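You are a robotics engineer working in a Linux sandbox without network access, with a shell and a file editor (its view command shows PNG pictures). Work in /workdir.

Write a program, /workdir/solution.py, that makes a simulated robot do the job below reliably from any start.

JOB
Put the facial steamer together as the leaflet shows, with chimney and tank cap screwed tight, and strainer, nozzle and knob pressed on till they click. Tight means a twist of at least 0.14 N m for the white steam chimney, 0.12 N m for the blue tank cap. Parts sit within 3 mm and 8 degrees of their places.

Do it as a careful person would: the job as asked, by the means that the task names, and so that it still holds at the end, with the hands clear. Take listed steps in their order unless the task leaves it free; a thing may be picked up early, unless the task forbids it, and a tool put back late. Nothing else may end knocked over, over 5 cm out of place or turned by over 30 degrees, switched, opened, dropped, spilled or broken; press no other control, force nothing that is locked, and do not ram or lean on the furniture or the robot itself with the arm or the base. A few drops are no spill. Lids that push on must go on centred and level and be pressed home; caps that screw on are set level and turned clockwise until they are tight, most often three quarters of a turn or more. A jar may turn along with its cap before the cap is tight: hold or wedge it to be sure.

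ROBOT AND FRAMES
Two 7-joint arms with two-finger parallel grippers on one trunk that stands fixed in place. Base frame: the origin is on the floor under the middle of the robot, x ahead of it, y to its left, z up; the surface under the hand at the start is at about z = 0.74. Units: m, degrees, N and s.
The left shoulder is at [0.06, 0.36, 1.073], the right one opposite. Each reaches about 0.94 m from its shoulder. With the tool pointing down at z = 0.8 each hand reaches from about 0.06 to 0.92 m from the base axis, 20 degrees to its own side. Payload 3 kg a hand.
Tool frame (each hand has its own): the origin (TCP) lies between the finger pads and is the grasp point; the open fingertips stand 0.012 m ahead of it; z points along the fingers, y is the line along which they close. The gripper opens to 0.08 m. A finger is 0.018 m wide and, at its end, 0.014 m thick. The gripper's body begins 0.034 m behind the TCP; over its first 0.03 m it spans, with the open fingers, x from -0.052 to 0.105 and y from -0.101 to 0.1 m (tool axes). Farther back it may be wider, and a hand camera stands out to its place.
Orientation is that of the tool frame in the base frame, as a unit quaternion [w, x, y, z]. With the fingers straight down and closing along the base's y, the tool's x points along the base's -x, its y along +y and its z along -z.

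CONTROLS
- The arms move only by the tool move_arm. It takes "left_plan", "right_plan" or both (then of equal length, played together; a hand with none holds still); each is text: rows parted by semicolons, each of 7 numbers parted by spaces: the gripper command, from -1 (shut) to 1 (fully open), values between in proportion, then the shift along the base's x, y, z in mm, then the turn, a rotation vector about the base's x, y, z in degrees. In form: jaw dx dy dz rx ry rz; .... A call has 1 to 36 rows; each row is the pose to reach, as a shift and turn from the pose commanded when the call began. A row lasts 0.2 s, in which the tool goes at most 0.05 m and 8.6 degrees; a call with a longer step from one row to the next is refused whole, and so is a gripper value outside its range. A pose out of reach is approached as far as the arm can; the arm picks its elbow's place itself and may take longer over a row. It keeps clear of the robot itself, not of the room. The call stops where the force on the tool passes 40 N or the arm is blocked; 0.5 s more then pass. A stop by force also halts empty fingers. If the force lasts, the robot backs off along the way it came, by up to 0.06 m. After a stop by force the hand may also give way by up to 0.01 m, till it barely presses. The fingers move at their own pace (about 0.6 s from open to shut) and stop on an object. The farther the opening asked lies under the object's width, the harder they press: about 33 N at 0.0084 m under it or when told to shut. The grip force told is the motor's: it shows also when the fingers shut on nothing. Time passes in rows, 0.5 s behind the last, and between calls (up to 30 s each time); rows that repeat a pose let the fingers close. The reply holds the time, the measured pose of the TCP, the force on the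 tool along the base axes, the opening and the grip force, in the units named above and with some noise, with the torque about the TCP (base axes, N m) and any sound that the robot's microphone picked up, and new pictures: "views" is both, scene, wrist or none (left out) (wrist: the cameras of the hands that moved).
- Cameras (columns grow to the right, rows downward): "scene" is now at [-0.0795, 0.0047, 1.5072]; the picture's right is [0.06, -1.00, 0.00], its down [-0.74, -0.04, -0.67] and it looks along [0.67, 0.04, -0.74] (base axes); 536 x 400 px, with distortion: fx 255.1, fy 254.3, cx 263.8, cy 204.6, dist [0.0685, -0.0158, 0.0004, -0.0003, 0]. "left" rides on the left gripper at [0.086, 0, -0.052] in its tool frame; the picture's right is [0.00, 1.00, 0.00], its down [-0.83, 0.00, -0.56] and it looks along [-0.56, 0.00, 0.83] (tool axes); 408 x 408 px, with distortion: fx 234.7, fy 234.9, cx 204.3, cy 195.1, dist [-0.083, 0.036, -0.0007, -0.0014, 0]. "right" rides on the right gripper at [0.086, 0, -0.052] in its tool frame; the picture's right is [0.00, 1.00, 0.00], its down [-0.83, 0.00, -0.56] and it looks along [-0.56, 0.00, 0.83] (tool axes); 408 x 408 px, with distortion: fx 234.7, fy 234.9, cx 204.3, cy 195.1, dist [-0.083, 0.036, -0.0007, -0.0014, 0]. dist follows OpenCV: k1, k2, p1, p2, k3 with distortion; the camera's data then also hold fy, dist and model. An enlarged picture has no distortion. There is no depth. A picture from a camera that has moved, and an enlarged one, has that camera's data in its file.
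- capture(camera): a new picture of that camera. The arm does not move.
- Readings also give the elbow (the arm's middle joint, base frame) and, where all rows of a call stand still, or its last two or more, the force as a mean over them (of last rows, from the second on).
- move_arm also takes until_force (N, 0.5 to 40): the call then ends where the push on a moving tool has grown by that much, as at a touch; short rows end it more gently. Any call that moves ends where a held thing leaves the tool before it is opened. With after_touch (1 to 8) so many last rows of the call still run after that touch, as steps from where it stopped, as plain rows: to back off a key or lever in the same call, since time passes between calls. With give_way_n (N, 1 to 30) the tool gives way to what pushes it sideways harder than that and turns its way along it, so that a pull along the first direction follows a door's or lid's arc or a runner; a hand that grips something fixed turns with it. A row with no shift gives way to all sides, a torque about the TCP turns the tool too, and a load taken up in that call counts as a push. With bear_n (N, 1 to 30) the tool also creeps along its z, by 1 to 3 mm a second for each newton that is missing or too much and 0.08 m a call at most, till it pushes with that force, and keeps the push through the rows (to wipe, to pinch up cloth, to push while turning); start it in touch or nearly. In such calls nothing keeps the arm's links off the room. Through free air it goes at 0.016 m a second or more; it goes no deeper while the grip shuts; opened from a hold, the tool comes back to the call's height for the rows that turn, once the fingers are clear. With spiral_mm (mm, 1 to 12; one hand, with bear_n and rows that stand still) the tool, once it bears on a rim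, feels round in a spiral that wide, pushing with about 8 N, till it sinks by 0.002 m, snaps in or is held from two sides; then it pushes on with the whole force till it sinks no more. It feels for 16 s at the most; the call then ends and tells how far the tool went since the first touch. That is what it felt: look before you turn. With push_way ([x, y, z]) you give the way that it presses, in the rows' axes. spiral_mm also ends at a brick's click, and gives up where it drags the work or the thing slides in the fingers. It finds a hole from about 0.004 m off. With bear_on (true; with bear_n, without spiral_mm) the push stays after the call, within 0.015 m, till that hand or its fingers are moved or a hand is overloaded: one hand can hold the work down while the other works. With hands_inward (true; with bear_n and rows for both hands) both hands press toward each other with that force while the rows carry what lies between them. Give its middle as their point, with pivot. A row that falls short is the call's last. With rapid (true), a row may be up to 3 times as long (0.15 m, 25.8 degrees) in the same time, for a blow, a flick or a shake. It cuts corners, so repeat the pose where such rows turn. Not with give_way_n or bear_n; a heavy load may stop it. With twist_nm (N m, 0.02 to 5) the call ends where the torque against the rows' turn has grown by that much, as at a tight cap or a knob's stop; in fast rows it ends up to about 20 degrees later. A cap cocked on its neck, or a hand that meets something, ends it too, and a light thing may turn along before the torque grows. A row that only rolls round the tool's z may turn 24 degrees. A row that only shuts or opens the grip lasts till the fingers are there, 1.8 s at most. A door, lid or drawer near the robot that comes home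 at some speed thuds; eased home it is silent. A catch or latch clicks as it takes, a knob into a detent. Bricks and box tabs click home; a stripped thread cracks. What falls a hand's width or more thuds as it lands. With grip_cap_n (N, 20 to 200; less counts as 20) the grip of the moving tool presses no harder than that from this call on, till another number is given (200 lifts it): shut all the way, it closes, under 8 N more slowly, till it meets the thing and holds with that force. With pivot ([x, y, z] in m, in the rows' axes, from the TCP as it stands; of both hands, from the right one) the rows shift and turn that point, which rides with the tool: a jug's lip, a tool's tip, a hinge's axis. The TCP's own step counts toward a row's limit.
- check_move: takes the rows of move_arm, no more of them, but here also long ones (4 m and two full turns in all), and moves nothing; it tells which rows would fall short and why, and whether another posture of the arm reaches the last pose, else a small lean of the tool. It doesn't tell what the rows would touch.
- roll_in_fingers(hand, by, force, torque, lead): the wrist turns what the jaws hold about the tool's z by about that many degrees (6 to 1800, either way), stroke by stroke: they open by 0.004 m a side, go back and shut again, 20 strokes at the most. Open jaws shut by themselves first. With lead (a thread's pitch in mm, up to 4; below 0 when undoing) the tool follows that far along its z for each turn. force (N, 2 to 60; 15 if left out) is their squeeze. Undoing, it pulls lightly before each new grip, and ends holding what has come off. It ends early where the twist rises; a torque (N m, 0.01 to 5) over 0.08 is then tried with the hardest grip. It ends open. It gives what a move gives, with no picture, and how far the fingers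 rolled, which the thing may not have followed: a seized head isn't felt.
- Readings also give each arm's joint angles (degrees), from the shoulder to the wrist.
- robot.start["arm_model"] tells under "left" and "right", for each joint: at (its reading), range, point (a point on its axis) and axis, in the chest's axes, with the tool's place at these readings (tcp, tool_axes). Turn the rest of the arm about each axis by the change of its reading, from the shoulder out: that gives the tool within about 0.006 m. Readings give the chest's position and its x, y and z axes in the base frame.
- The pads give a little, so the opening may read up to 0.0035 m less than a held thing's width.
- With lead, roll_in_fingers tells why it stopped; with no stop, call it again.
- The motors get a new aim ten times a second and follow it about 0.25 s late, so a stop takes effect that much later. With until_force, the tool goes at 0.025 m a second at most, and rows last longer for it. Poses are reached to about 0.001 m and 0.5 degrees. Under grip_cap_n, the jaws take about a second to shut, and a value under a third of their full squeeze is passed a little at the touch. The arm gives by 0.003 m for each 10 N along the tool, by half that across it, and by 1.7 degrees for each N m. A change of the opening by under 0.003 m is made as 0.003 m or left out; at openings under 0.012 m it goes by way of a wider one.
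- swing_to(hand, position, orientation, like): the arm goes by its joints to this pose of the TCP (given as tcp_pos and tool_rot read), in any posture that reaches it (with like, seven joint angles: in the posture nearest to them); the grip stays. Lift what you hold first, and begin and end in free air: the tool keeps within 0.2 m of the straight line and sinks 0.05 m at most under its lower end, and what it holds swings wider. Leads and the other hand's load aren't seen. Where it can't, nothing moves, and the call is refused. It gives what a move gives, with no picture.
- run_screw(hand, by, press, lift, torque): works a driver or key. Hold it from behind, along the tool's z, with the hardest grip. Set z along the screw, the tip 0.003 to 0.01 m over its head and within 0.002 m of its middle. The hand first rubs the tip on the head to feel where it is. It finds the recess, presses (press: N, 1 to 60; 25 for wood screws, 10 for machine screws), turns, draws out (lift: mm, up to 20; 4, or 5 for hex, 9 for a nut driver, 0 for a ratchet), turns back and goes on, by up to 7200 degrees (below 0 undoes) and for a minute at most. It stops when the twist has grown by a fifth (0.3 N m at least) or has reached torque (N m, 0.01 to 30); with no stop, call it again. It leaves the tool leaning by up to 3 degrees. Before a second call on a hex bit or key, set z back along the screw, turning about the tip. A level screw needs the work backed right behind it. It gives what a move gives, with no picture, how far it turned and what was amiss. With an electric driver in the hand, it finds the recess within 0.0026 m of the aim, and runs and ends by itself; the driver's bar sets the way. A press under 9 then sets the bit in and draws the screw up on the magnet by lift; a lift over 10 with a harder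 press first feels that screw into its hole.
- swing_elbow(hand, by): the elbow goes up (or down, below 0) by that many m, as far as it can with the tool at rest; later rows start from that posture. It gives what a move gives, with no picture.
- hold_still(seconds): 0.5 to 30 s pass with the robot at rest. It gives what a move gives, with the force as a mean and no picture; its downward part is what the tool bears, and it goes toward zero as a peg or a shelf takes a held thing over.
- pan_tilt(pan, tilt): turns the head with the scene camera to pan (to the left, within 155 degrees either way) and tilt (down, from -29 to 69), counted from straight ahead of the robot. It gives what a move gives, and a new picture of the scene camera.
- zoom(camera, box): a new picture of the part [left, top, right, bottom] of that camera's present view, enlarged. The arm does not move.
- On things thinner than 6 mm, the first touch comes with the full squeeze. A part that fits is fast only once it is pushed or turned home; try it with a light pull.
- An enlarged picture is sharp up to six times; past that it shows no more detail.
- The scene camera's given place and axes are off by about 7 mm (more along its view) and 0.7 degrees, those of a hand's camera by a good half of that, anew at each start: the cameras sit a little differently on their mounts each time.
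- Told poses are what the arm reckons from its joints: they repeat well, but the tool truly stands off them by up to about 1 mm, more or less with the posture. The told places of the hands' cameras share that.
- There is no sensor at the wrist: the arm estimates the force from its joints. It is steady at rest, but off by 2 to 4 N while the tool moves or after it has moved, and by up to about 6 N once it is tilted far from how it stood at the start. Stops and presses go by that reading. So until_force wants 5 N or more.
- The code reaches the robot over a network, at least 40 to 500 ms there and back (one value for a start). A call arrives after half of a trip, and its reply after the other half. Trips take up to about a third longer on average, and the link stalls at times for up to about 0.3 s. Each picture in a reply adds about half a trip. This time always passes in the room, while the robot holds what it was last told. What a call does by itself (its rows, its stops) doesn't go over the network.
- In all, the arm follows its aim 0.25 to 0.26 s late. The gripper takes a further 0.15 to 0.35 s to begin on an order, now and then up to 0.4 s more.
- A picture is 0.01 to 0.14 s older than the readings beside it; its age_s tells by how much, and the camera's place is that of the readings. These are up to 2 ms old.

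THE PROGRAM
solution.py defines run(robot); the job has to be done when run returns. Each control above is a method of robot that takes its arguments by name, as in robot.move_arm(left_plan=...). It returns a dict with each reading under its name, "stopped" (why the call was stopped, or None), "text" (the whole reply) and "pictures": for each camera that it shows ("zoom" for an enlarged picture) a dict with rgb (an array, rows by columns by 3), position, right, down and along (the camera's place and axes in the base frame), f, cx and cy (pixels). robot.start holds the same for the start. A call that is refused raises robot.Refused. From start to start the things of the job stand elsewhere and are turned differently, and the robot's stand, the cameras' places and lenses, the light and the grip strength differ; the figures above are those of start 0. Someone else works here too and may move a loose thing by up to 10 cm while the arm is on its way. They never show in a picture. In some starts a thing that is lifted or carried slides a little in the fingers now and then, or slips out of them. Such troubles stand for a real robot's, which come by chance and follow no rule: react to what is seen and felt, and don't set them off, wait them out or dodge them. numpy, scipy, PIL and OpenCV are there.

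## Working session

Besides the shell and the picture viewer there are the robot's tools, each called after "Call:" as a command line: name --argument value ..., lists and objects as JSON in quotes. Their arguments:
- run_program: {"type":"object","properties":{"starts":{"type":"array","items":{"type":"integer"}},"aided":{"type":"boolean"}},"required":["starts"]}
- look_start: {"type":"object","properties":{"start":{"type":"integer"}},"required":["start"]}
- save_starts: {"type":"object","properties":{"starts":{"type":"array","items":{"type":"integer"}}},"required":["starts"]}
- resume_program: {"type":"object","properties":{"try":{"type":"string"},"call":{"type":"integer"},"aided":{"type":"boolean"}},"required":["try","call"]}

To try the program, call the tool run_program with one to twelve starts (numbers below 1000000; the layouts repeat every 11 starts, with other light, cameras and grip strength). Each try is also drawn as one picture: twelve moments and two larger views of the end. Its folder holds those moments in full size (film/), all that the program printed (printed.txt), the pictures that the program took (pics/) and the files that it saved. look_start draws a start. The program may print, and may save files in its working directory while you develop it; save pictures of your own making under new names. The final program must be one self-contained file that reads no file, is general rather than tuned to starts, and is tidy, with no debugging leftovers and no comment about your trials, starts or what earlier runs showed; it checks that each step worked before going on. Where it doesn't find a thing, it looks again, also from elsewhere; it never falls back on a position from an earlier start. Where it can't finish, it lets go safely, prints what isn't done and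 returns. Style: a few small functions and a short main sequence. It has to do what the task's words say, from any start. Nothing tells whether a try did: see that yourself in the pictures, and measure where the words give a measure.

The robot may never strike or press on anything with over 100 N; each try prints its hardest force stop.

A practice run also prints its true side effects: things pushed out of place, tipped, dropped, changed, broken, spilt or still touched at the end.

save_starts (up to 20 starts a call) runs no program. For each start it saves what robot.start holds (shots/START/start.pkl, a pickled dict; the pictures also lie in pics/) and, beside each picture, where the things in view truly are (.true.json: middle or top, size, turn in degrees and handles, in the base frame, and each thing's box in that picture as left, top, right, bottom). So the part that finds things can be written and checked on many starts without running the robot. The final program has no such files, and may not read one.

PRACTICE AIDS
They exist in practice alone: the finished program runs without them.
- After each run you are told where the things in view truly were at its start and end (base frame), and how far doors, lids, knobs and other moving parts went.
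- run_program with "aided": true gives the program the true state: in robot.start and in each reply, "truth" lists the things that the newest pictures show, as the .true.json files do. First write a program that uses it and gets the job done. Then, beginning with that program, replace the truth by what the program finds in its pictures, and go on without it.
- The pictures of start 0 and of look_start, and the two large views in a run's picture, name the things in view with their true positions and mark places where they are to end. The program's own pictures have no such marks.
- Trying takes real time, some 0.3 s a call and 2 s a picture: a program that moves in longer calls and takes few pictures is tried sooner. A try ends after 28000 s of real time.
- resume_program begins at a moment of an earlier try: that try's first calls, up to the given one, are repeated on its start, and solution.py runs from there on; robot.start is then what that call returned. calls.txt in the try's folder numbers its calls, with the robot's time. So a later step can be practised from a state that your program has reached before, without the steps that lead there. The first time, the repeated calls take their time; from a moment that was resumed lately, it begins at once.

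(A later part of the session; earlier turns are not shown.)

```bash
cd /workdir && cat src/a_geometry.py src/b_models.py src/c_vision.py
```

```text
"""Assembles the facial steamer in the order of its leaflet.

Every part is found by matching its outline in the hand cameras' pictures, picked with a grasp that
is planned clear of its neighbours, stood up or handed over where needed, and fitted by feel.
Lengths are in mm, angles in degrees, poses are 4x4 matrices.
"""
import re
from collections import Counter
from copy import copy
from dataclasses import dataclass
from functools import cached_property, lru_cache
from itertools import combinations

import cv2
import numpy as np
from scipy.ndimage import maximum_filter1d
from scipy.spatial.transform import Rotation


# ---------------------------------------------------------------- poses

inverse = np.linalg.inv


def frame(rotation, place=(0, 0, 0)):
    pose = np.eye(4)
    pose[:3, :3], pose[:3, 3] = rotation, place
    return pose


def shift(x, y, z):
    return frame(np.eye(3), (x, y, z))


def turn(x=0, y=0, z=0):
    return frame(cv2.Rodrigues(np.radians([x, y, z], dtype=float))[0])


def nudge(step):
    """The pose for three shifts and a rotation vector."""
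    return shift(*step[:3]) @ turn(*step[3:6])


def grid(*steps):
    """Every point with one coordinate from each of the sequences."""
    return np.stack(np.meshgrid(*steps, indexing="ij"), -1).reshape(-1, len(steps))


def carry(pose, points):
    """Points taken through a pose, or through each of a stack of poses."""
    return np.atleast_2d(points) @ np.swapaxes(pose[..., :3, :3], -1, -2) + pose[..., None, :3, 3]


def length(vectors):
    return np.sqrt(np.einsum("...i,...i", vectors, vectors))


def unit(vectors):
    return vectors / (length(vectors)[..., None] + 1e-9)


def tilt_of(pose):
    """Angle between a pose's z axis and the vertical."""
    return np.degrees(np.arccos(np.clip(pose[..., 2, 2], -1, 1)))


def bearing(vector):
    return np.degrees(np.arctan2(vector[1], vector[0]))


def levelled(pose):
    return shift(*pose[:3, 3]) @ turn(z=bearing(pose[:, 0]))


def apart(one, other):
    """How far two poses differ, a degree counting as half a millimetre."""
    step = inverse(one) @ other
    return max(length(step[:3, 3]), np.degrees(Rotation.from_matrix(step[:3, :3]).magnitude()) / 2)


def between(here, there, pace, turning):
    """Poses along the straight line to another, no farther apart than the pace and the turning."""
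    way = (there - here)[:3, 3]
    twist = Rotation.from_matrix(here[:3, :3].T @ there[:3, :3]).as_rotvec(degrees=True)
    count = int(max(length(way) / pace, length(twist) / turning)) + 1
    return [shift(*way * share) @ here @ turn(*twist * share) for share in np.arange(1, count + 1) / count]


DOWN = turn(y=180)
SPINS = np.array([turn(z=angle) for angle in range(360)])


# ---------------------------------------------------------------- shapes

class Piece:
    """A profile of (radius, height) points swept round a rectangle, or round a point."""

    def __init__(self, profile, at=(0, 0, 0), core=(0, 0), hollow=False):
        self.profile = np.array(profile, float)
        self.at, self.core, self.hollow = np.array(at, float), np.array(core, float), hollow

    @cached_property
    def field(self):
        """A table of signed distances from the profile, with its origin and its cell size."""
        low, high = self.profile.min(0) - 12, self.profile.max(0) + 12
        cell = max(high - low) / 240
        radii, heights = (np.arange(a, b, cell) for a, b in zip(low, high))
        spots = grid(radii, heights)
        outline = np.where(self.profile * (1, 0) + (0, 1) == 0, -1e3, self.profile)
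        gap, inside = np.inf, False
        for a, b in zip(outline, np.roll(outline, -1, 0)):
            along = np.clip((spots - a) @ (b - a) / ((b - a) @ (b - a) + 1e-9), 0, 1)
            gap = np.minimum(gap, length(spots - a - along[:, None] * (b - a)))
            if a[1] != b[1]:
                crossing = a[0] + (spots[:, 1] - a[1]) * (b[0] - a[0]) / (b[1] - a[1])
                inside ^= ((a[1] > spots[:, 1]) != (b[1] > spots[:, 1])) & (spots[:, 0] < crossing)
        return np.where(inside, -gap, gap).astype(np.float32).reshape(len(radii), -1), low, cell

    def moved(self, way):
        piece = copy(self)
        piece.at = self.at + way
        return piece

    def distance(self, points):
        table, low, cell = self.field
        x, y = (np.maximum(abs(points[..., i] - self.at[i]) - self.core[i], 0) for i in (0, 1))
        row, column = (np.sqrt(x * x + y * y) - low[0]) / cell, (points[..., 2] - self.at[2] - low[1]) / cell
        i, j = np.minimum(row, len(table) - 1), np.clip(column, 0, table.shape[1] - 1)
        return table[(i + .5).astype(int), (j + .5).astype(int)] + cell * np.maximum(row - i, abs(column - j))

    @lru_cache(256)
    def skin(self, spacing):
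        """Points all over the surface."""
        def steps(a, b):
            return np.linspace(a, b, int(np.ceil(np.max(np.abs(b - a)) / spacing)) + 1)
        outline = np.unique(np.vstack([steps(*pair) for pair in zip(self.profile, self.profile[1:])]), axis=0)
        faces = grid(*(steps(-half, half) for half in self.core), self.profile[self.profile[:, 0] == 0, 1])
        return np.vstack([faces + self.at] + [self.loop(r, z, spacing)[0] for r, z in outline if r > 0])

    def loop(self, radius, height, spacing):
        """Points and directions along the line that one profile point sweeps."""
        count = 4 * int(np.ceil(np.pi * radius / 2 / spacing))
        angle = (np.arange(count) + .5) * 2 * np.pi / count
        outward = np.c_[np.cos(angle), np.sin(angle)]
        places, normals = [np.sign(outward) * self.core + radius * outward], [outward]
        for normal in np.array([(1, 0), (0, 1), (-1, 0), (0, -1)]):
            half = self.core @ abs(normal[::-1])
            steps = np.arange(spacing / 2 - half, half, spacing)[:, None]
            places.append(normal * (self.core + radius) + steps * normal[::-1])
            normals.append(normal + 0 * steps)
        places, normals = np.vstack(places), np.vstack(normals)
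        level = np.zeros(len(places))
        return np.c_[places, level + height] + self.at, np.c_[-normals[:, 1], normals[:, 0], level]

    def limbs(self, eye, spacing):
        """Points and directions along the lines where the curved walls turn away from the eye."""
        corners = {(x * self.core[0], y * self.core[1]) for x in (-1, 1) for y in (-1, 1)}
        for (r0, z0), (r1, z1) in zip(self.profile, self.profile[1:]):
            if z1 - z0 < max(2, spacing / 2) or self.hollow:
                continue
            for corner in corners:
                seen = eye - self.at - (*corner, 0)
                cosine = (r0 + (r1 - r0) / (z1 - z0) * (seen[2] - z0)) / (np.hypot(*seen[:2]) + 1e-9)
                for side in (-1, 1) if abs(cosine) < 1 else ():
                    angle = np.arctan2(seen[1], seen[0]) + side * np.arccos(cosine)
                    outward = np.array([np.cos(angle), np.sin(angle)])
                    if min(outward * corner) >= 0:
                        a, b = np.r_[corner + r0 * outward, z0], np.r_[corner + r1 * outward, z1]
                        count = int(np.ceil(length(b - a) / spacing))
                        steps = (np.arange(count)[:, None] + .5) / count
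                        yield a + steps * (b - a) + self.at, unit(b - a) + 0 * steps

    def edges(self, eye, spacing):
        sides = unit(np.diff(self.profile, axis=0, prepend=self.profile[-1:], append=self.profile[:1]))
        sharp = (sides[:-1] * sides[1:]).sum(1) < .9
        loops = [self.loop(r, z, spacing) for r, z in self.profile[sharp] if r > 0]
        return loops + list(self.limbs(eye, spacing))


class Solid:
    """Pieces joined, with the hollow ones cut out."""

    def __init__(self, *pieces):
        self.pieces = pieces
        full = [p for p in pieces if not p.hollow]
        self.low = np.min([p.at + np.r_[-p.core - p.profile[:, 0].max(), p.profile[:, 1].min()] for p in full], 0)
        self.high = np.max([p.at + np.r_[p.core + p.profile[:, 0].max(), p.profile[:, 1].max()] for p in full], 0)
        self.middle, self.reach = (self.low + self.high) / 2, length(self.high - self.low) / 2
        self.round = not any(piece.core.any() for piece in pieces)

    def distance(self, points):
        gap = np.inf
        for piece in self.pieces:
            gap = np.maximum(gap, -piece.distance(points)) if piece.hollow else np.minimum(gap, piece.distance(points))
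        return gap

    def hides(self, points, eye, margin=-.3):
        """For each point, whether this solid stands between it and the eye."""
        way = unit(eye - points)
        faces = (np.array([self.low - 2, self.high + 2])[:, None] - points) / (way + 1e-9)
        enter, leave = np.maximum(faces.min(0).max(1), .8), np.minimum(faces.max(0).min(1), length(eye - points))
        hidden, live = np.zeros(len(points), bool), np.flatnonzero(enter < leave)
        while len(live):
            gaps = self.distance(points[live, None] + (enter[live, None] + (0, 1.5, 3))[..., None] * way[live, None])
            hidden[live] = gaps.min(1) < margin
            enter[live] += 3 + np.maximum(.8 * gaps[:, -1], 1.5)
            live = live[~hidden[live] & (enter[live] < leave[live])]
        return hidden

    def edges(self, eye, spacing, within=None):
        """Points, directions and weights along the edges that the eye sees; outlines weigh most."""
        points, ways = map(np.vstack, zip(*(line for piece in self.pieces for line in piece.edges(eye, spacing))))
        seen = (abs(self.distance(points)) < .6) & (within(points) if within else True)
        seen[seen] = ~self.hides(points[seen], eye)
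        points, ways = points[seen], ways[seen]
        outline = self.distance(points + 2.5 * unit(points - eye)) > -.25
        return points, ways, np.where(outline, 1, .4)

    @lru_cache(64)
    def skin(self, spacing):
        return np.vstack([piece.skin(spacing) for piece in self.pieces if not piece.hollow])

    @lru_cache(2000)
    def sketch(self, polar, azimuth):
        """A few edge points, their directions and a few face points, as seen from that direction."""
        eye = self.middle + (turn(z=azimuth) @ turn(y=polar))[:3, 2] * 12 * self.reach
        points, ways, weights = self.edges(eye, self.reach / 8)
        chosen = np.searchsorted(np.cumsum(weights), (np.arange(40) + .5) / 40 * weights.sum())
        faces = self.skin(self.reach / 4)
        faces = faces[~self.hides(faces, eye, .2)]
        inner = self.middle + .85 * (faces[np.linspace(0, len(faces) - 1, 16).astype(int)] - self.middle)
        return points[chosen], ways[chosen], inner


def box(x, y, z, corner=.5):
    """A block that spans the given ranges."""
    core = (x[1] - x[0]) / 2 - corner, (y[1] - y[0]) / 2 - corner
    return Piece([(0, z[0]), (corner, z[0]), (corner, z[1]), (0, z[1])], (np.mean(x), np.mean(y), 0), core)


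def post(x, y, radius, top):
    return Piece([(0, -2), (radius, -2), (radius, top), (0, top)], (x, y, 0))


def pocket(x, y, radius, floor, top=-1.1, core=0):
    profile = [(0, floor), (radius, floor), (radius, top), (radius + 3, top + 2), (0, top + 2)]
    return Piece(profile, (x, y, 0), (core, core), hollow=True)


def turned(*profile):
    return Solid(Piece(profile))


# ---------------------------------------------------------------- the steamer

# The base's frame lies in the middle of its top, x away from its label. Its faces are drawn at the foot
# of their chamfers, as that is where the edges show.
WELL, SQUARE, PIN, BIG_POCKET, SMALL_POCKET = (16, 47), (26, -58), (-43, -68), (-41, -12), (-43, 73)
BASE = Solid(Piece([(0, -45), (28, -45), (28, -1.1), (0, -1.1)], core=(41.9, 76.9)),
             post(*WELL, 27.2, 11.3), post(*PIN, 3, 8), pocket(*WELL, 22.6, -23, top=11.3),
             pocket(*SQUARE, 1, -18.3, core=24.5), pocket(*BIG_POCKET, 16.6, -13), pocket(*SMALL_POCKET, 12.5, -12))

# The board's frame is that of the base as it first stands.
TABLE_HEIGHT, TABLE_LEVEL = 740, -53
TABLE_SPAN = np.array([(-420, -660), (390, 660)])  # beyond its back and its sides there may be walls
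BOARD = Solid(box((-145, 165), (-390, 390), (TABLE_LEVEL, -45), corner=2))
BLOCK = Solid(box((50.3, 89.7), (-270.2, -230.8), (-45, -11), corner=2), pocket(70, -250.5, 11.4, -40, top=-11.5))

# The leaflet leans back behind the board; its printed panels help to tell where its edges are.
LEAFLET = Solid(box((0, 306), (-210, 210), (-1, 0)),
                *(box((9, 273), (y, y + 100.5), (0, .1)) for y in (-201, 100.5)))


@dataclass(eq=False)
class Part:
    """A loose part, drawn with its foot at the origin and its axis along z."""
    name: str
    solid: Solid
    colour: tuple       # logarithms of red / green, blue / green and brightness, against white
    seat: tuple         # where its foot belongs in the base's frame
    holds: tuple        # where the pads may close: height, width and distance from the axis
    guide: float = 0    # how far above its seat it is guided well enough to be let go
    lying: float = 90   # its tilt when it lies on its side
    fastening: str = ""
    twist: float = 0    # N m at which it is tight
    reversible: bool = False
    pose = None         # where it was last seen, while it is loose
    state = "loose"     # or "hemmed" in by what is to be mounted; then "seated", and "done" once it is fast
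    clicked = False
    missed = False      # whether it once wasn't where it had seemed to be

    @property
    def middle(self):
        return carry(self.pose, self.solid.middle)[0]

    @property
    def flip(self):
        """The turn that swaps its ends."""
        return shift(*2 * self.solid.middle) @ DOWN

    @property
    def proud(self):
        """How far above its seat it comes to rest before it is fastened."""
        return {"screw": 4.3, "click": 1.5, "": 0}[self.fastening]


def make_parts():
    """The parts in the order of the leaflet."""
    tank = Solid(Piece([(0, 0), (2, 0), (3, 1), (3, 72.2), (2, 73.2), (0, 73.2)], core=(22, 22)),
                 Piece([(11, 72), (13.5, 72), (13.5, 88.4), (12.9, 89), (12, 89), (11, 88)]))
    return [
        Part("steel boiler cup", turned((0, 0), (21, 0), (22, 1), (22, 48.4), (19, 48.4), (19, 3.5), (0, 3.5)),
             (-.04, .04, -.7), (*WELL, -25), ((44, 44, 0), (34, 44, 0), (10, 44, 0)), guide=20),
        Part("blue scale filter", turned((0, 0), (16.8, 0), (17.8, 1), (17.8, 30), (7, 30), (7, 61.3), (6, 62.3), (0, 62.3)),
             (-.42, .36, -.8), (*WELL, -21.5), ((53, 14, 0), (12, 35.6, 0)), guide=15),
        Part("orange seal ring", turned((22.6, .6), (26.8, .6), (26.8, 7.3), (22.6, 7.3)),
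             (.49, -.45, -.7), (*WELL, 12), ((7, 5, 24.4),), guide=12, lying=0, reversible=True),
        Part("white steam chimney", turned((27.4, 0), (31, 0), (31, 29), (21, 55), (21, 85.2), (18, 85.2), (18, 94.4),
                                           (17.2, 95.2), (15.7, 95.2), (14.7, 94.2), (14.7, 55), (27.4, 28)),
             (0, 0, 0), (*WELL, .5), ((73, 42, 0), (14, 62, 0)), lying=100, fastening="screw", twist=.14),
        Part("gold aroma basket", turned((0, 0), (13.4, 0), (14.4, 1), (14.4, 18), (17.6, 18), (17.6, 26.1), (16.7, 27),
                                         (12.2, 27), (11, 25.8), (11, 3), (0, 3)),
             (.22, -.9, -1), (*WELL, 77.5), ((24.5, 35.2, 0), (22, 35.2, 0), (7, 28.8, 0)), guide=10, lying=79),
        Part("red aroma stone", turned((0, 0), (8.2, 0), (10.2, 2), (10.2, 32.5), (8.2, 34.5), (0, 34.5)),
             (.46, -.11, -.6), (*WELL, 80.5), ((30, 20.4, 0), (25, 20.4, 0), (15, 20.4, 0)), guide=15, reversible=True),
        Part("pink steam nozzle", turned((18.4, 0), (26, 0), (26, 10), (21.8, 10), (21.8, 35.3), (20.8, 36.3), (0, 36.3),
                                         (0, 33), (18.4, 33)),
             (.29, -.14, -.5), (*WELL, 86), ((25, 43.6, 0), (5, 52, 0)), lying=99, fastening="click"),
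        Part("blue water tank", tank, (-.23, .13, -.2), (*SQUARE, -20.3), ((63, 50, 0), (12, 50, 0))),
        Part("grey tank strainer", turned((6.9, 0), (9.8, 0), (10.8, 1), (10.8, 26), (13.5, 26), (13.5, 33.3), (12.5, 34.3),
                                          (8.9, 34.3), (6.9, 32.3)),
             (-.04, .06, -.55), (*SQUARE, 42.7), ((32.5, 27, 0), (29.5, 27, 0), (9, 21.6, 0)), guide=12, lying=84, fastening="click"),
        Part("blue tank cap", turned((14.4, 0), (18, 0), (18, 26.2), (17, 27.2), (0, 27.2), (0, 24), (14.4, 24)),
             (-.47, .33, -.65), (*SQUARE, 56), ((18, 36, 0), (8, 36, 0)), fastening="screw", twist=.12),
        Part("black steam knob", turned((3.4, 0), (14, 0), (14, 16.4), (13, 17.4), (0, 17.4), (0, 10), (3.4, 10)),
             (0, 0, -1.1), (*PIN, 0), ((10, 28, 0), (13, 28, 0), (4.5, 28, 0)), fastening="click"),
        Part("yellow measuring cup", turned((0, 0), (15, 0), (16, 1), (16, 39.7), (15.2, 40.5), (13.7, 40.5), (12.9, 39.7),
                                            (12.9, 3), (0, 3)),
             (.05, -.52, -.35), (*BIG_POCKET, -12.3), ((31, 32, 0), (9, 32, 0)), guide=5),
        Part("rose oil vial", turned((0, 0), (11, 0), (12, 1), (12, 37), (8.4, 39.8), (8.4, 55.3), (7.4, 56.3), (0, 56.3)),
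             (.03, -.03, -1.05), (*SMALL_POCKET, -14), ((50, 16.8, 0), (30, 24, 0), (9, 24, 0)), guide=5),
        Part("flared face hood", turned((22.6, 0), (25.6, 0), (25.6, 22), (52, 66), (52, 82), (48.9, 82), (48.9, 67), (22.6, 23)),
             (.27, -.04, -.55), (*WELL, 96), ((75, 3.1, 50.5), (10, 51.2, 0)), guide=10, lying=68),
    ]


# ---------------------------------------------------------------- the gripper, in the tool's frame

FINGER = Solid(box((-9, 9), (-12, 6), (0, 13.5), corner=5), box((-9, 9), (-5, 6), (0, 13.5)),
               box((-10, 10), (6, 14), (5, 21)), box((-11, 11), (14, 34), (10, 27)))  # its z lies across the pad
SHUT_PADS = Solid(box((8.8, 9), (-8.27, 8.27), (-6, 9.3), corner=.1), box((-9, 9), (-6.9, 6.9), (-6, -5.8), corner=.1))
FINGER_COLOUR = (-.05, .06, .24)
PALM = Solid(box((-21, 21), (-102, 102), (-100, -34), corner=8))
FITTINGS = Solid(box((-52, -20), (-17, 17), (-100, -45)), box((62, 106), (-18, 18), (-90, -35)),
                 box((20, 62), (-18, 18), (-100, -45)), Piece([(0, -290), (50, -290), (50, -100), (33, -75)]))
CLEAR_SIGHT = turn(y=-22)[:3, 2]  # the camera's line of sight that passes ahead of the fingers
BODY = np.vstack([PALM.skin(10), FITTINGS.skin(10)])
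WRIST = turned((0, -72), (40, -60), (66, -28), (72, 0), (0, 0)).skin(20)


def finger_places(opening):
    return [turn(z=side) @ shift(0, opening / 2, 0) @ turn(x=-90) for side in (0, 180)]


def fingers(opening):
    return np.vstack([carry(place, FINGER.skin(4.5)) for place in finger_places(opening)])


# ---------------------------------------------------------------- fitting outlines to pictures

CLEAR, SURE, LIKELY = .75, .55, .42  # shares of a thing's edges that are found in pictures
FAR_BLURS, NEAR_BLURS = (5, 4, 3, 2, 1.5, 1.2), (4, 3, 2, 1.5, 1, .7, .5)


class View:
    """A picture, with the pose of its camera and the things that may hide others in it."""

    def __init__(self, picture, mount_error=np.eye(4), white=0):
        self.rgb, self.focal = picture["rgb"], picture["f"]
        self.centre = np.array([picture["cx"], picture["cy"]])
        axes = Rotation.from_matrix(np.c_[picture["right"], picture["down"], picture["along"]]).as_matrix()
        self.told = frame(axes, np.array(picture["position"]) * 1000)
        self.camera, self.screens, self.white = self.told @ mount_error, [], white

    def shrunk(self, factor):
        small = copy(self)
        small.rgb = cv2.resize(self.rgb, None, fx=factor, fy=factor, interpolation=cv2.INTER_AREA)
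        small.focal, small.centre = self.focal * factor, (self.centre + .5) * factor - .5
        return small

    def smooth(self):
        return cv2.GaussianBlur(self.rgb.astype(np.float32), (0, 0), .8)

    def pixels(self, points, pose=np.eye(4)):
        """Where points of a thing at that pose show in the picture."""
        seen = carry(inverse(self.camera) @ pose, points)
        return seen[..., :2] / np.maximum(seen[..., 2:], 1) * self.focal + self.centre

    def shows(self, pixels, border=3):
        return ((pixels > border) & (pixels < np.array(self.rgb.shape[1::-1]) - 1 - border)).all(-1)

    def scale(self, place):
        """Pixels to a millimetre at that place."""
        return self.focal / max((place - self.camera[:3, 3]) @ self.camera[:3, 2], 1)

    def unhidden(self, points, others):
        """For each point, whether neither the fingers nor one of the other things stands in front of it."""
        seen = np.ones(len(points), bool)
        for solid, pose in [*self.screens, *others]:
            back = inverse(pose)
            seen[seen] = ~solid.hides(carry(back, points[seen]), (back @ self.camera)[:3, 3], .3)
        return seen

    def edges(self, solid, pose, others=()):
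        """The solid's edge points that this picture shows, with their normals in it and weights."""
        spacing = max(6 / self.scale(carry(pose, solid.middle)[0]), solid.reach / 50)
        points, ways, weights = solid.edges((inverse(pose) @ self.camera)[:3, 3], spacing,
                                            lambda points: self.shows(self.pixels(points, pose)))
        seen = self.unhidden(carry(pose, points), others)
        along = unit(self.pixels(points + .1 * ways, pose) - self.pixels(points, pose))
        return points[seen], along[seen, ::-1] * (1, -1), weights[seen]


def steps_across(image, pixels, normals, reach):
    """Offsets and strengths (0 to 1) of the colour steps along each point's normal."""
    offsets = np.arange(-reach - 2, reach + 3)
    line = pixels[:, None] + offsets[:, None] * normals[:, None]
    spots = [(line + side * normals[:, None, ::-1] * (1, -1)).astype(np.float32) for side in (-2, 0, 2)]
    colour = sum(cv2.remap(image, spot, None, cv2.INTER_LINEAR, borderMode=cv2.BORDER_REPLICATE) for spot in spots) / 3
    step = length(colour[:, 2:] - colour[:, :-2])
    before, here, after = step[:, :-2], step[:, 1:-1], step[:, 2:]
    peak = (here >= before) & (here > after)
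    exact = offsets[2:-2] + peak * .5 * (before - after) / np.minimum(before - 2 * here + after, -1e-6)
    faint = 3 + .03 * colour[:, 2:-2].mean(-1)
    return exact, peak * here ** 2 / (here ** 2 + faint ** 2)


def fit(solid, start, pivot, views, spread, blurs, others):
    """The pose that lays the solid's edges on the pictures', and the share of its edges found there.

    It may shift and turn about the pivot by about the spread; each blur is the slack (mm) of one round.
    """
    values, prior, share = np.zeros(6), np.diag(1 / (np.square(spread) + 1e-6)), 0
    images, rest = [view.smooth() for view in views], inverse(pivot) @ start
    for blur in blurs:
        pose, *probes = (pivot @ nudge(values + probe) @ rest for probe in .01 * np.eye(7, 6, -1))
        sights = []
        for view, image in zip(views, images):
            points, normals, weights = view.edges(solid, pose, others)
            if len(points) > 5:
                pixels = view.pixels(points, pose)
                slack = max(blur * view.scale(carry(pose, solid.middle)[0]), .8)
                slopes = ((view.pixels(points, np.array(probes)) - pixels) * normals).sum(-1).T / .01
                sights.append((slopes, weights, slack, *steps_across(image, pixels, normals, int(3 * slack))))
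        step = np.zeros(6)
        for _ in range(4):
            matrix, pull, found, total = prior.copy(), -prior @ values, 0, 1e-9
            for slopes, weights, slack, offsets, strengths in sights:
                belief = strengths * np.exp(-.5 * ((offsets - (slopes @ step)[:, None]) / slack) ** 2)
                trust = weights / (belief.sum(1) + .25) / slack ** 2
                matrix += slopes.T @ (slopes * (trust * belief.sum(1))[:, None])
                pull += slopes.T @ (trust * (belief * offsets).sum(1))
                found, total = found + weights @ belief.max(1), total + weights.sum()
            step, share = np.linalg.solve(matrix, pull), found / total
        values += step
    return pivot @ nudge(values) @ rest, share


def settle(solid, starts, views, spread, blurs, others=(), pivot=None, enough=1):
    """The best fit from any of the starts, or the first good enough; by default about level axes in the middle."""
    best, trials = (starts[0], 0), [(start, blurs) for start in starts]
    trials.insert(1, (starts[0], blurs[len(blurs) // 2:]))
    for start, rounds in trials:
        about = shift(*carry(start, solid.middle)[0]) if pivot is None else pivot
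        best = max(best, fit(solid, start, about, views, spread, rounds, others), key=lambda found: found[1])
        if best[1] > enough:
            break
    return best


def lead(solid, pose, rival, views, others):
    """How much better the pictures bear out one pose than a rival, by the edges that only one of them has."""
    total = 0
    for view in views:
        sights = [(view.pixels(points, at), normals) for at in (pose, rival)
                  for points, normals, _ in [view.edges(solid, at, others)]]
        for sign, (pixels, normals), (shared, _) in zip((1, -1), sights, sights[::-1]):
            own = length(pixels[:, None] - shared).min(1, initial=np.inf) > 4
            if own.any():
                total += sign * (steps_across(view.smooth(), pixels[own], normals[own], 1)[1].max(1) - .3).sum()
    return total
```

```bash
cd /workdir && cat src/d_search.py src/e_arm.py
```

```text
# ---------------------------------------------------------------- searching pictures

def sample(image, pixels, *layer):
    """The picture's values at these pixels, or at its rim for those beyond."""
    u, v = (np.clip(pixels[..., i] + .5, 0, image.shape[1 - i] - 1).astype(int) for i in (0, 1))
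    return image[(v, u, *layer)]


def edge_maps(view):
    """For eight directions, how near each pixel is to an edge that runs that way."""
    image = view.smooth()
    across, down = (cv2.Sobel(image, cv2.CV_32F, *order, scale=.25) for order in ((1, 0), (0, 1)))
    xx, yy, xy = (across * across).sum(-1), (down * down).sum(-1), (across * down).sum(-1)
    strength, way = (xx + yy) / (xx + yy + (6 + .06 * image.mean(-1)) ** 2), np.arctan2(-2 * xy, yy - xx)
    maps = [cv2.GaussianBlur(cv2.dilate(strength * np.maximum(np.cos(way - step * np.pi / 4), 0) ** 2, np.ones((3, 3))),
                             (0, 0), 1.5) for step in range(8)]
    return np.stack(maps, -1)


def tints(rgb):
    """Logarithms of red / green, blue / green and brightness."""
    red, green, blue = np.moveaxis(np.log(rgb + np.float32(6)), -1, 0)
    return np.stack([red - green, blue - green, (red + green + blue) / 3], -1)


def weight_map(view, others, level):
    """How much each pixel counts: little where it shows another thing that rises above the level."""
    weights = np.ones(view.rgb.shape[:2], np.float32)
    for solid, pose in [*view.screens, *others]:
        for points in (carry(pose, piece.skin(solid.reach / 4)) for piece in solid.pieces):
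            if points[:, 2].max() > level + 4:
                cv2.fillConvexPoly(weights, cv2.convexHull(view.pixels(points).clip(-5e3, 5e3).astype(np.int32)), .15)
    return weights


def colour_map(view, colour):
    """How much each pixel has that colour, from 0 to 1."""
    off, hue = tints(view.rgb) - np.float32(view.white + np.array(colour)), np.float32(colour[:2])
    paler = off[..., :2] @ hue / (hue @ hue + .1)
    error = (length(off[..., :2] - paler[..., None] * hue) / .09) ** 2 + (paler / .25) ** 2 + (off[..., 2] / .45) ** 2
    return 1 / (1 + error / 2)


def promise_map(edges, colours):
    """How much the surroundings of each pixel have the colour, and edges that run every way."""
    busy = cv2.blur(edges[..., :4] + edges[..., 4:], (45, 45))
    return np.sqrt(np.maximum(np.sort(busy, -1)[..., :2].mean(-1), 0)) * cv2.blur(colours, (35, 35))


def rough_scores(view, edges, colours, solid, poses):
    """How well a picture's edges and its colours match the solid at each pose."""
    eye = unit(carry(inverse(poses), view.camera[:3, 3])[:, 0] - solid.middle)
    polar, azimuth = np.degrees(np.arccos(eye[:, 2])), bearing(eye.T)
    if solid.round:
        poses, azimuth = poses @ SPINS[azimuth.astype(int)], 0 * azimuth
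    keys, scores = (polar / 12).round() * 100 + (azimuth / 15).round() % 24, np.zeros((len(poses), 2))
    for key in np.unique(keys):
        group = poses[keys == key]
        points, ways, faces = solid.sketch(key // 100 * 12, key % 100 * 15)
        pixels = view.pixels(points, group)
        way = (bearing((view.pixels(points + ways, group) - pixels).T).T / 22.5).round().astype(int)
        along, athwart = (sample(edges, pixels, (way + step) % 8).astype(np.float32) for step in (0, 4))
        closed = np.sqrt(along).mean(1) ** 2 - .4 * athwart.mean(1)
        scores[keys == key] = np.c_[closed, sample(colours, view.pixels(faces, group)).mean(1)]
    return scores


def best_views(views, solid, pose, others):
    """Up to three of the pictures that show the solid at that pose, the most central first."""
    def margin(view):
        pixel = view.pixels(place)[0]
        return min(*pixel, *(view.rgb.shape[1::-1] - pixel)) - .4 * solid.reach * view.scale(place[0])
    place = carry(pose, solid.middle)
    showing = [view for view in views if margin(view) > 0 and view.unhidden(carry(pose, solid.skin(solid.reach)), others).mean() > .4]
    return sorted(showing, key=margin, reverse=True)[:3]


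def search(solid, colour, views, ground, attitudes, others=(), level=0, breadth=500):
    """A few likely poses and their scores, for a solid in one of the attitudes on the ground at about that level."""
    lattice, sights = ground.lattice(min(solid.reach / 6, 12)), []
    middles = lattice.reshape(-1, 3) + (0, 0, solid.middle[2] - solid.low[2])
    promise, count = np.zeros(len(middles)), np.full(len(middles), .2)
    for view in views:
        seen = view.shows(view.pixels(middles), 12) & ground.on_table(middles, 60) & (lattice[..., 2].ravel() > level - 30)
        if seen.any():
            view = view.shrunk(min(26 / solid.reach / view.scale(np.median(middles[seen], 0)), 1))
            weights, pixels = weight_map(view, others, level), view.pixels(middles)
            maps, weights = (edge_maps(view), weights * colour_map(view, colour)), seen * sample(weights, pixels)
            promise += weights * sample(promise_map(*maps), pixels) ** .5
            count += weights
            sights.append((view, [layer.astype(np.float16) for layer in maps], weights.astype(np.float16)))
    promise = (promise / count).reshape(lattice.shape[:2])
    chosen = np.argsort(-promise * (promise / (cv2.dilate(promise, np.ones((11, 11))) + 1e-9)) ** 4, None)[:breadth]
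    poses = np.stack([ground.rest(solid, attitude, middles[chosen]) for attitude in attitudes], 1)
    scores = np.zeros((*poses.shape[:2], 2))
    for view, maps, weights in sights:
        seen = weights[chosen] > 0
        found = rough_scores(view, *maps, solid, poses[seen].reshape(-1, 4, 4))
        scores[seen] += weights[chosen[seen], None, None] * found.reshape(-1, len(attitudes), 2)
    return distinct(solid, poses.reshape(-1, 4, 4), (scores / count[chosen, None, None]).prod(-1).ravel())


def distinct(solid, poses, scores):
    """The five best poses that differ in place or attitude, with their scores."""
    middles = carry(poses, solid.middle)[:, 0]
    for _ in range(5):
        best = scores.argmax()
        yield poses[best], max(scores[best], 0)
        near = length(middles - middles[best]) < solid.reach * .7
        scores[near] *= np.where(poses[near, :3, 2] @ poses[best, :3, 2] > .8, 0, .8)


# ---------------------------------------------------------------- the arms

class Setback(Exception):
    """A step didn't go as planned."""


class Chain:
    """An arm's joints: where they put the tool, and which angles reach a pose."""

    EASY = np.array([0, 20, 0, 100, 0, 60, -45])

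    def __init__(self, model, chest):
        self.zero, limits = np.array(model["at"]), np.array(model["range"])
        self.least, self.most = limits[:, 0] + (8, 8, 8, 32, 8, 8, 12), limits[:, 1] - (8, 8, 8, 8, 8, 8, 12)
        self.points = carry(chest, np.array(model["point"]) * 1000)
        self.axes = unit(np.array(model["axis"])) @ chest[:3, :3].T
        self.tool = chest @ frame(np.transpose(model["tool_axes"]), np.array(model["tcp"]) * 1000)

    def forward(self, joints):
        """For each row of angles: the tool's pose, and a point on and the direction of every joint's axis."""
        pose, points, axes = np.eye(4) + np.zeros((len(joints), 1, 1)), [], []
        for point, axis, angle in zip(self.points, self.axes, np.radians(joints - self.zero).T):
            points.append(pose[:, :3, :3] @ point + pose[:, :3, 3])
            axes.append(pose[:, :3, :3] @ axis)
            twist = frame(np.cross(np.eye(3), axis), np.cross(point, axis)) - np.diag([0, 0, 0, 1])
            pose = pose @ (np.eye(4) + np.sin(angle)[:, None, None] * twist
                           + (1 - np.cos(angle))[:, None, None] * (twist @ twist))
        return pose @ self.tool, np.stack(points, 1), np.stack(axes, 1)

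    def solve(self, poses, joints, rounds=25):
        """Angles near the given ones that reach each pose, and whether they do."""
        for left in range(rounds, -1, -1):
            tool, points, axes = self.forward(joints)
            twist = Rotation.from_matrix(poses[:, :3, :3] @ tool[:, :3, :3].swapaxes(1, 2)).as_rotvec()
            error = np.c_[(poses - tool)[:, :3, 3] / 300, twist]
            if not left:
                return joints, length(error) < .006
            slopes = np.concatenate([np.cross(axes, tool[:, None, :3, 3] - points) / 300, axes], 2)
            slopes *= np.where((joints <= self.least) | (joints >= self.most), .2 + .8 * (left % 2), 1)[..., None]
            ease = np.radians(self.EASY - joints) * (0, 0, .25, 0, .03, 0, 0) * (left > 5)
            error = error / np.maximum(length(error) / .7, 1)[:, None] - (ease[:, None] @ slopes)[:, 0]
            step = slopes @ np.linalg.solve(slopes.swapaxes(1, 2) @ slopes + .002 * np.eye(6), error[..., None])
            joints = np.clip(joints + np.degrees(step[..., 0] + ease), self.least, self.most)

    def postures(self, poses):
        """Easy angles for each pose, and whether they reach it."""
        heading = bearing((poses[:, :3, 3] - self.points[0]).T)
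        joints = self.EASY + np.outer(heading * self.axes[0, 2], np.eye(7)[0])
        across = self.forward(joints)[0][:, :3, :2].swapaxes(1, 2) @ poses[:, :3, :2]
        roll = bearing([across[:, 0, 0] + across[:, 1, 1], across[:, 1, 0] - across[:, 0, 1]])
        joints[:, 6] += roll * (self.axes[6] @ self.tool[:3, 2])
        return self.solve(poses, np.clip(joints, self.least, self.most))


class Arm:
    """One arm with its gripper and its camera."""

    def __init__(self, robot, side):
        start = robot.start
        self.robot, self.side, self.lens = robot, side, start["pictures"][side]
        chest = frame(np.transpose(start["chest axes"]), np.array(start["chest position"]) * 1000)
        self.chain = Chain(start["arm_model"][side], chest)
        self.clicked = False
        self.note(start)
        self.mount, self.mount_error, self.white = inverse(self.pose) @ View(self.lens).told, np.eye(4), 0
        self.home = shift(*self.chain.points[0] * (1, 1.3, 1) + (260, 0, 0)) @ DOWN
        self.opening, self.load, self.grasp = 80, None, None
        self.goal, self.ill_tried = self.home, []

    def note(self, reply):
        def read(name):
            return np.array(reply[f"{self.side}_{name}"])
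        self.pose = frame(Rotation.from_quat(np.roll(read("tool_rot"), -1)).as_matrix(), read("tcp_pos") * 1000)
        self.joints, self.width = read("joint angles"), read("width") * 1000
        self.stopped, self.text = reply.get("stopped") or "", reply.get("text", "")
        self.clicked |= bool(re.search("heard:.*(snap|click)", self.text))

    def control(self, name, **arguments):
        """Runs one of the robot's own routines with this hand."""
        self.note(getattr(self.robot, name)(hand=self.side, **arguments))

    def swing(self, pose, joints):
        turning = np.roll(Rotation.from_matrix(pose[:3, :3]).as_quat(), 1)
        self.control("swing_to", position=(pose[:3, 3] / 1000).tolist(), orientation=turning.tolist(), like=joints.tolist())

    def play(self, rows, **options):
        """Takes the tool through poses, one to a row. False if it was stopped."""
        origin = self.pose
        for batch in np.array_split(rows, (len(rows) + 35) // 36):
            turns = Rotation.from_matrix(batch[:, :3, :3] @ origin[:3, :3].T).as_rotvec(degrees=True)
            table = np.c_[np.full(len(batch), self.opening / 40 - 1), (batch - origin)[:, :3, 3], turns]
            plan = ";".join(" ".join(f"{value:.3f}" for value in row) for row in table)
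            self.note(self.robot.move_arm(**{f"{self.side}_plan": plan}, **options))
            if self.load and self.width < self.grasp.width / 3:
                self.load = None
                raise Setback("it slipped out of the fingers")
            if self.stopped or apart(self.pose, batch[-1]) > 15:
                break
            origin = batch[-1]
        return not self.stopped

    def move(self, *poses, pace=45, **options):
        """Takes the tool along straight lines through the poses, at a pace in mm a row."""
        lines = [between(here, there, pace, min(pace, 8.2)) for here, there in zip((self.pose, *poses), poses)]
        return self.play(sum(lines, []) + [poses[-1]] * 2, **options)

    def grip(self, opening):
        self.opening = min(opening, 80)
        self.play([self.pose])

    def shape(self):
        """Points all over the hand and what it holds, in the tool's frame."""
        load = [carry(inverse(self.grasp.pose), self.load.solid.skin(6))] if self.load else []
        return np.vstack([BODY, fingers(self.width), fingers(max(self.opening, self.width)), *load])

    def look(self, place, span):
        """An enlarged picture of that many mm round a place."""
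        seen = carry(inverse(self.pose @ self.mount @ self.mount_error), place)[0]
        flat, size = np.clip(seen[:2] / max(seen[2], 1), -1, 1), len(self.lens["rgb"])
        bend = np.polyval([*self.lens["dist"][1::-1], 1], flat @ flat)
        half = np.clip(self.lens["f"] * span / max(seen[2], 1), size / 6, size) // 2
        middle = np.clip(flat * bend * self.lens["f"] + (self.lens["cx"], self.lens["cy"]), half, size - half).round()
        reply = self.robot.zoom(camera=self.side, box=np.r_[middle - half, middle + half].astype(int).tolist())
        view = View(reply["pictures"]["zoom"], self.mount_error, self.white)
        self.pose = view.told @ inverse(self.mount)
        view.screens = [(FINGER, self.pose @ place) for place in finger_places(self.width)]
        return view
```

```bash
cd /workdir && cat src/f_plan.py src/g_bench.py src/h_travel.py
```

```text
# ---------------------------------------------------------------- planning grasps

TIGHT, SAFE, ROOMY = 1, 5, 15  # margins for the fingers, for the rest of the hand and for travel
GAPS, GAP_COSTS = np.array([-2, 4, 8, 12]), np.array([3, 1, .3, 0])  # room for a finger to open; at the first it may brush
STAND_OFF = 70


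class Relief:
    """The heights of the table and of things on it, to the millimetre."""

    CORNER, SIZE = (150, -800), (1000, 1650)

    def __init__(self, level, things=(), board=None):
        top, self.board = np.full(self.SIZE, level, np.float32), board
        for solid, pose in things:
            points = carry(pose, solid.skin(1.5))
            np.maximum.at(top, self.cells(points), points[:, 2].astype(np.float32))
        self.tops = {margin: cv2.dilate(top, np.ones((2 * margin + 1,) * 2)) for margin in (TIGHT, SAFE, ROOMY)}

    def cells(self, points):
        return tuple(np.clip(points[..., i] - self.CORNER[i], 0, self.SIZE[i] - 1).astype(int) for i in (0, 1))

    def height(self, points, margin=TIGHT):
        return self.tops[margin][self.cells(points)]

    def on_table(self, points, margin):
        """For each point, whether it is over the table by these margins, as far as its edges are known."""
        if self.board is None:
            return np.ones(points.shape[:-1], bool)
        places, (low, high) = carry(inverse(self.board), points)[..., :2], TABLE_SPAN + np.multiply(margin, [[1], [-1]])
        return ((low < places) & (places < high)).all(-1)

    def lift(self, poses, points, margin):
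        """How far each pose must rise for the points that ride on it to keep the margin."""
        points = carry(poses.astype(np.float32), points.astype(np.float32))
        return (self.height(points, margin) - points[..., 2]).max(-1) + margin

    def wrist_lift(self, chain, joints):
        wrists = chain.forward(joints)[1][:, 5, None] + WRIST
        return (self.height(wrists, ROOMY) - wrists[..., 2]).max(-1)

    def lattice(self, spacing):
        """A grid of points on the relief."""
        x, y = (np.arange(corner, corner + size, spacing) for corner, size in zip(self.CORNER, self.SIZE))
        points = grid(x, y, [0]).reshape(len(x), len(y), 3)
        return points + self.height(points)[..., None] * (0, 0, 1)

    def rest(self, solid, attitude, places):
        """The poses of a solid in that attitude, let down onto the relief with its middle over each place."""
        poses = np.tile(attitude @ shift(*-solid.middle), (len(places), 1, 1))
        poses[:, :3, 3] += places
        poses[:, 2, 3] += self.lift(poses, solid.skin(solid.reach / 3), TIGHT) - TIGHT
        return poses


@dataclass(eq=False)
class Grasp:
    """A pose of the tool in a part's frame; any spin of it about the part's axis holds as well."""
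    pose: np.ndarray
    width: float
    cost: float = 0


@dataclass
class Stance:
    """A way for one arm to have a part in hand at some pose, or by the fall above it."""
    arm: Arm
    grasp: Grasp
    tool: np.ndarray
    fall: float
    gap: float
    cost: float
    joints: np.ndarray

    @property
    def opening(self):
        return self.grasp.width + np.clip(2 * self.gap, 3.3, 16)

    @property
    def pose(self):
        return shift(0, 0, -self.fall) @ self.tool @ inverse(self.grasp.pose)


@lru_cache
def grasps_of(part):
    """The grasps, straight or leaning, on the way to which the hand doesn't meet the part."""
    def room(poses, points):
        return part.solid.distance(carry(poses, points)).min()

    def fits(grasp):
        way_in = np.array([grasp.pose @ shift(0, 0, -back) for back in range(0, STAND_OFF, 8)])
        pads = [grid((-5, 0, 5), [side * grasp.width / 2], range(-4, 8, 2)) for side in (-1, 1)]
        return (grasp.width < 68 and all(room(grasp.pose, pad) < .8 for pad in pads)
                and room(grasp.pose, fingers(grasp.width)) > -2.3
                and room(way_in, fingers(grasp.width + 8)) > 1 and room(way_in, BODY) > 4)
    across = [Grasp(shift(0, offset, height) @ DOWN @ turn(y=lean) @ shift(0, 0, -depth), width,
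                    rank * .4 + (depth - 3) * .15 + abs(lean) / 60 + (lean != 0))
              for rank, (height, width, offset) in enumerate(part.holds)
              for depth, lean in grid((3, 7), range(-168, 181, 12))]
    end_to_end = [Grasp(shift(*part.solid.middle) @ turn(x=side) @ shift(0, 0, -depth), part.solid.high[2], 3)
                  for side, depth in grid((-90, 90), (.7 * part.solid.high[0], part.solid.high[0] - 3))]
    return [grasp for grasp in across + end_to_end if fits(grasp)]


def free_tools(relief, grasp, poses, fall):
    """The tool's poses with the part at these, raised by up to the fall, that leave the hand room.

    Each comes with its fall, the gap by which a finger can open, and its cost.
    """
    tools = poses @ grasp.pose
    tools = tools[tilt_of(tools) > 100]
    rises = relief.lift(tools, BODY, SAFE)
    tools, rises = tools[rises <= fall], np.maximum(rises[rises <= fall], 0)
    if not len(tools):
        return []
    rises = np.maximum.accumulate([np.maximum(relief.lift(tools, fingers(grasp.width + 2 * gap), TIGHT), rises)
                                   for gap in GAPS])
    costs = np.where(rises <= fall, rises / 3 + GAP_COSTS[:, None], np.inf)
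    best = costs.argmin(0), np.arange(len(tools))
    tools[:, 2, 3] += rises[best]
    costs = costs[best] + np.clip(relief.lift(tools, BODY, ROOMY) / 8, 0, 1.5) + ((180 - tilt_of(tools)) / 50) ** 2
    for back in (15, 35, STAND_OFF):
        away = tools @ shift(0, 0, -back)
        costs[relief.lift(away, BODY, SAFE) > 0] = np.inf
        costs[(relief.lift(away, fingers(grasp.width + 8), TIGHT) > 0) & (best[0] > 0)] = np.inf
    return [option for option in zip(tools, rises[best], GAPS[best[0]], costs) if option[-1] < np.inf]


def strain(arm, relief, tools):
    """Joint angles for each pose of the tool, and a cost for being awkward, far off, ill-tried or out of bounds."""
    joints, reached = arm.chain.postures(tools)
    room = np.minimum(joints - arm.chain.least, arm.chain.most - joints)
    ends = np.stack([tools[:, :3, 3], arm.chain.forward(joints)[1][:, 5]], 1)
    crossed = np.maximum(-np.sign(arm.home[1, 3]) * ends[..., 1] - 150, 0).max(1)
    costs = (np.maximum(1 - room / 25, 0) ** 2).sum(1) * 2 + abs(joints - arm.joints).max(1) / 150 + crossed / 100
    for pose in arm.ill_tried:
        costs += 3 * ((length((tools - pose)[:, :3, 3]) < 1.5 * STAND_OFF) & (length((tools - pose)[:, :3, :3]).max(1) < .4))
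    clear = (relief.wrist_lift(arm.chain, joints) <= 0) & relief.on_table(ends, [(-500, 0), (70, 0)]).all(1)
    return joints, np.where(reached & clear, costs, np.inf)


def alike(part, pose, step=15):
    """The poses in which a part is the same as in this one."""
    level = turn(z=bearing(pose[2 if 3 < tilt_of(pose) < 177 else 0]))
    spun = pose @ level @ SPINS[::step] if part.solid.round else pose @ SPINS[::90]
    return np.vstack([spun, spun @ part.flip]) if part.reversible else spun


def stances(arms, relief, poses, grasps, fall=0, least_gap=-2):
    """For each arm and grasp, the cheapest stance with the part at one of the poses, or up to the fall above it."""
    options = [(grasp, *option) for grasp in grasps for option in free_tools(relief, grasp, poses, fall)
               if option[2] >= least_gap]
    found = {}
    for arm in arms if options else ():
        all_joints, strains = strain(arm, relief, np.array([option[1] for option in options]))
        for (grasp, *option, cost), joints, extra in zip(options, all_joints, strains):
            if cost + extra < (found[arm, grasp].cost if (arm, grasp) in found else np.inf):
                found[arm, grasp] = Stance(arm, grasp, *option, cost + extra, joints)
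    return found


def free_spots(relief, board, radius):
    """A few level places with room round them, where both arms reach."""
    places = relief.lattice(5)
    heights, on_board = places[..., 2], carry(inverse(board), places)
    uneven = cv2.morphologyEx(heights, cv2.MORPH_GRADIENT, np.ones((3, 3))) > 1
    level, room = (5 * cv2.distanceTransform(np.uint8(~taken), cv2.DIST_L2, 5)
                   for taken in (uneven, on_board[..., 2] > BOARD.high[2] + 3))
    merit = np.minimum(room - radius, 110) - length(places[..., :2] - (500, 0)) / 5
    merit[(level < radius + 10) | (on_board[..., 0] < -270) | (abs(on_board[..., 1]) > 420)] = -np.inf
    for _ in range(4):
        best = places[np.unravel_index(merit.argmax(), merit.shape)]
        yield best
        merit[length(places - best) < 90] = -np.inf


def destinations(bench, part, relief, mount):
    """Where a part may be put next, with the cost of the detour.

    That is its seat, if it is to be mounted; else upright on a spot from which it gets there; else on its side,
    or so nearly that it settles there; else on its head.
    """
    seat = alike(part, shift(0, 0, part.proud) @ bench.seat(part))
    if mount:
        yield 0, seat
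    seats = stances(bench.arms, relief, seat, grasps_of(part), part.guide)
    spots = list(free_spots(relief, bench.board, part.solid.high[0]))
    for spot in spots:
        standing = alike(part, shift(*spot))
        if stances(bench.arms, relief, standing, {grasp for _, grasp in seats}, 0, 4).keys() & seats.keys():
            yield 6, standing
    for detour, tilt, step in ((16, part.lying, 45), (24, 106, 45), (34, 180, 360)) if part.lying else ():
        for spot in spots[:2]:
            rests = [relief.rest(part.solid, spin @ turn(y=tilt), spot[None])[0] for spin in SPINS[::step]]
            yield detour, np.vstack([alike(part, pose) for pose in rests])


def best_route(bench, part, picks, mount):
    """The cheapest of the picks, the put that goes with it, and whether that is at the part's seat."""
    relief, best, least = bench.relief(part), None, np.inf
    arms, grasps = ({key[i] for key in picks} for i in (0, 1))
    for detour, poses in destinations(bench, part, relief, mount) if picks else ():
        puts = stances(arms, relief, poses, grasps, 0 if detour else part.guide)
        for key in picks.keys() & puts.keys():
            cost = detour + picks[key].cost + key[1].cost + puts[key].cost
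            if cost < least:
                best, least = (picks[key], puts[key], not detour), cost
        if least < detour + 9:
            break
    return best


def picks_of(bench, part, relief):
    return stances(bench.arms, relief, alike(part, part.pose, 5), grasps_of(part), fall=2, least_gap=4)


def next_pick(bench, part, waiting=()):
    """The part to take up next and its stance: this one, or a neighbour that is in its way. None if neither helps."""
    def route(*gone):
        return best_route(bench, part, picks_of(bench, part, bench.relief(part, *gone)), part is bench.due())
    direct = route()
    if direct or len(waiting) > 1:
        return direct and (part, direct[0])
    others = [other for other in bench.parts if other.pose is not None and other not in (part, *waiting)]
    near = sorted(others, key=lambda other: length(other.middle - part.middle) - other.solid.reach)[:4]
    for group in [*combinations(near, 1), *combinations(near, 2)] if route(*near) else ():
        if route(*group):
            for other in group:
                if pick := next_pick(bench, other, (part, *waiting)):
                    return pick
    return None


def hemmed_in(bench, part):
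    """Whether a loose part will be much harder to take up once the parts before it are mounted."""
    def effort(relief):
        return min((pick.cost + pick.grasp.cost for pick in picks_of(bench, part, relief).values()), default=np.inf)
    if part.pose is None or part is bench.due() or length(part.middle - bench.base[:3, 3]) > 230:
        return False
    earlier = bench.parts[:bench.parts.index(part)]
    later = effort(bench.relief(part, *earlier, extra=[(bench.assembled(earlier), bench.base)]))
    return later > 8 and later > effort(bench.relief(part, *earlier)) + 5


# ---------------------------------------------------------------- keeping track of things

class Bench:
    """The robot's arms and what is known of the things on the table."""

    def __init__(self, robot):
        self.robot, self.arms = robot, [Arm(robot, side) for side in ("left", "right")]
        self.parts, self.assembly = make_parts(), BASE
        self.base = self.board = self.leaflet = None
        self.surveyed = False

    def due(self):
        """The first part that isn't done."""
        return next((part for part in self.parts if part.state != "done"), None)

    def seat(self, part):
        return self.base @ shift(*part.seat)

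    def assembled(self, parts):
        return Solid(*BASE.pieces, *(piece.moved(part.seat) for part in parts for piece in part.solid.pieces))

    def finish(self, part):
        part.state, part.pose = "done", None
        self.assembly = self.assembled([part for part in self.parts if part.state == "done"])

    def things(self, *but):
        """The solids that stand on the board and the table, with their poses."""
        fixed = [(self.assembly, self.base), (BLOCK, self.board), (LEAFLET, self.leaflet)]
        return fixed + [(part.solid, part.pose) for part in self.parts if part.pose is not None and part not in but]

    def relief(self, *but, extra=()):
        if self.board is None:
            return Relief(TABLE_HEIGHT + 280)
        return Relief(self.board[2, 3] + TABLE_LEVEL, [(BOARD, self.board), *self.things(*but), *extra], self.board)

    def ground(self):
        """The relief of what loose parts may rest on."""
        return Relief(self.board[2, 3] + TABLE_LEVEL, [(BOARD, self.board), *self.things()[:2]], self.board)


# ---------------------------------------------------------------- moving about

def travel(bench, arm, goal, near=None):
    """Takes the tool to a pose by an even turn of every joint, lifted clear of everything on the way."""
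    for other in bench.arms:
        if other is not arm and apart(other.pose, other.home) > 30 and goal is not arm.home:
            travel(bench, other, other.home)
    arm.goal = goal
    joints = (arm.chain.postures(goal[None]) if near is None else arm.chain.solve(goal[None], near[None]))[0][0]
    line = np.linspace(arm.joints, joints, 2 * int(max(apart(arm.pose, goal) / 42, abs(joints - arm.joints).max() / 8)) + 3)
    poses, relief = arm.chain.forward(line)[0], bench.relief(arm.load)
    poses[0], poses[-1] = arm.pose, goal
    lifts = np.maximum(relief.lift(poses, arm.shape(), ROOMY), relief.wrist_lift(arm.chain, line))
    needed = maximum_filter1d(poses[:, 2, 3] + lifts, 5)
    poses[:, 2, 3] = np.maximum(poses[:, 2, 3], np.minimum(np.maximum.accumulate(needed), np.maximum.accumulate(needed[::-1])[::-1]))
    if not arm.move(*poses[::2], goal):
        raise Setback(f"the {arm.side} arm was stopped on its way")
    if apart(arm.pose, goal) > 5:
        high = poses[:, 2, 3].max() + 80
        arm.move(shift(0, 0, high - arm.pose[2, 3]) @ arm.pose)
        arm.swing(shift(0, 0, high - goal[2, 3]) @ goal, joints)
        if not arm.move(goal) or apart(arm.pose, goal) > 5:
            raise Setback(f"the {arm.side} arm doesn't get there")


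def observe(bench, place, distance, heading, span):
    """A picture of a place from about that far and that heading, taken by the hand that gets there best."""
    relief, tries = bench.relief(), grid((0, -30, 30, -60, 60), (0, 15, 30))
    tools = np.array([turn(z=heading + aside) @ turn(y=-tilt) @ DOWN for aside, tilt in tries])
    options = []
    for arm in bench.arms:
        tools[:, :3, 3] = place - tools[:, :3, :3] @ (arm.mount[:3, 3] + distance * CLEAR_SIGHT)
        tools[:, 2, 3] += np.maximum(relief.lift(tools, arm.shape(), ROOMY), 0)
        joints, costs = strain(arm, relief, tools)
        costs += abs(tries).sum(1) / 30 + abs(place[1] - arm.home[1, 3]) / 200
        options.append((costs.min(), arm, tools[costs.argmin()].copy(), joints[costs.argmin()]))
    cost, arm, tool, joints = min(options, key=lambda option: option[0])
    if np.isinf(cost):
        return []
    arm.opening = 80
    travel(bench, arm, tool, joints)
    return [arm.look(place, span)]
```

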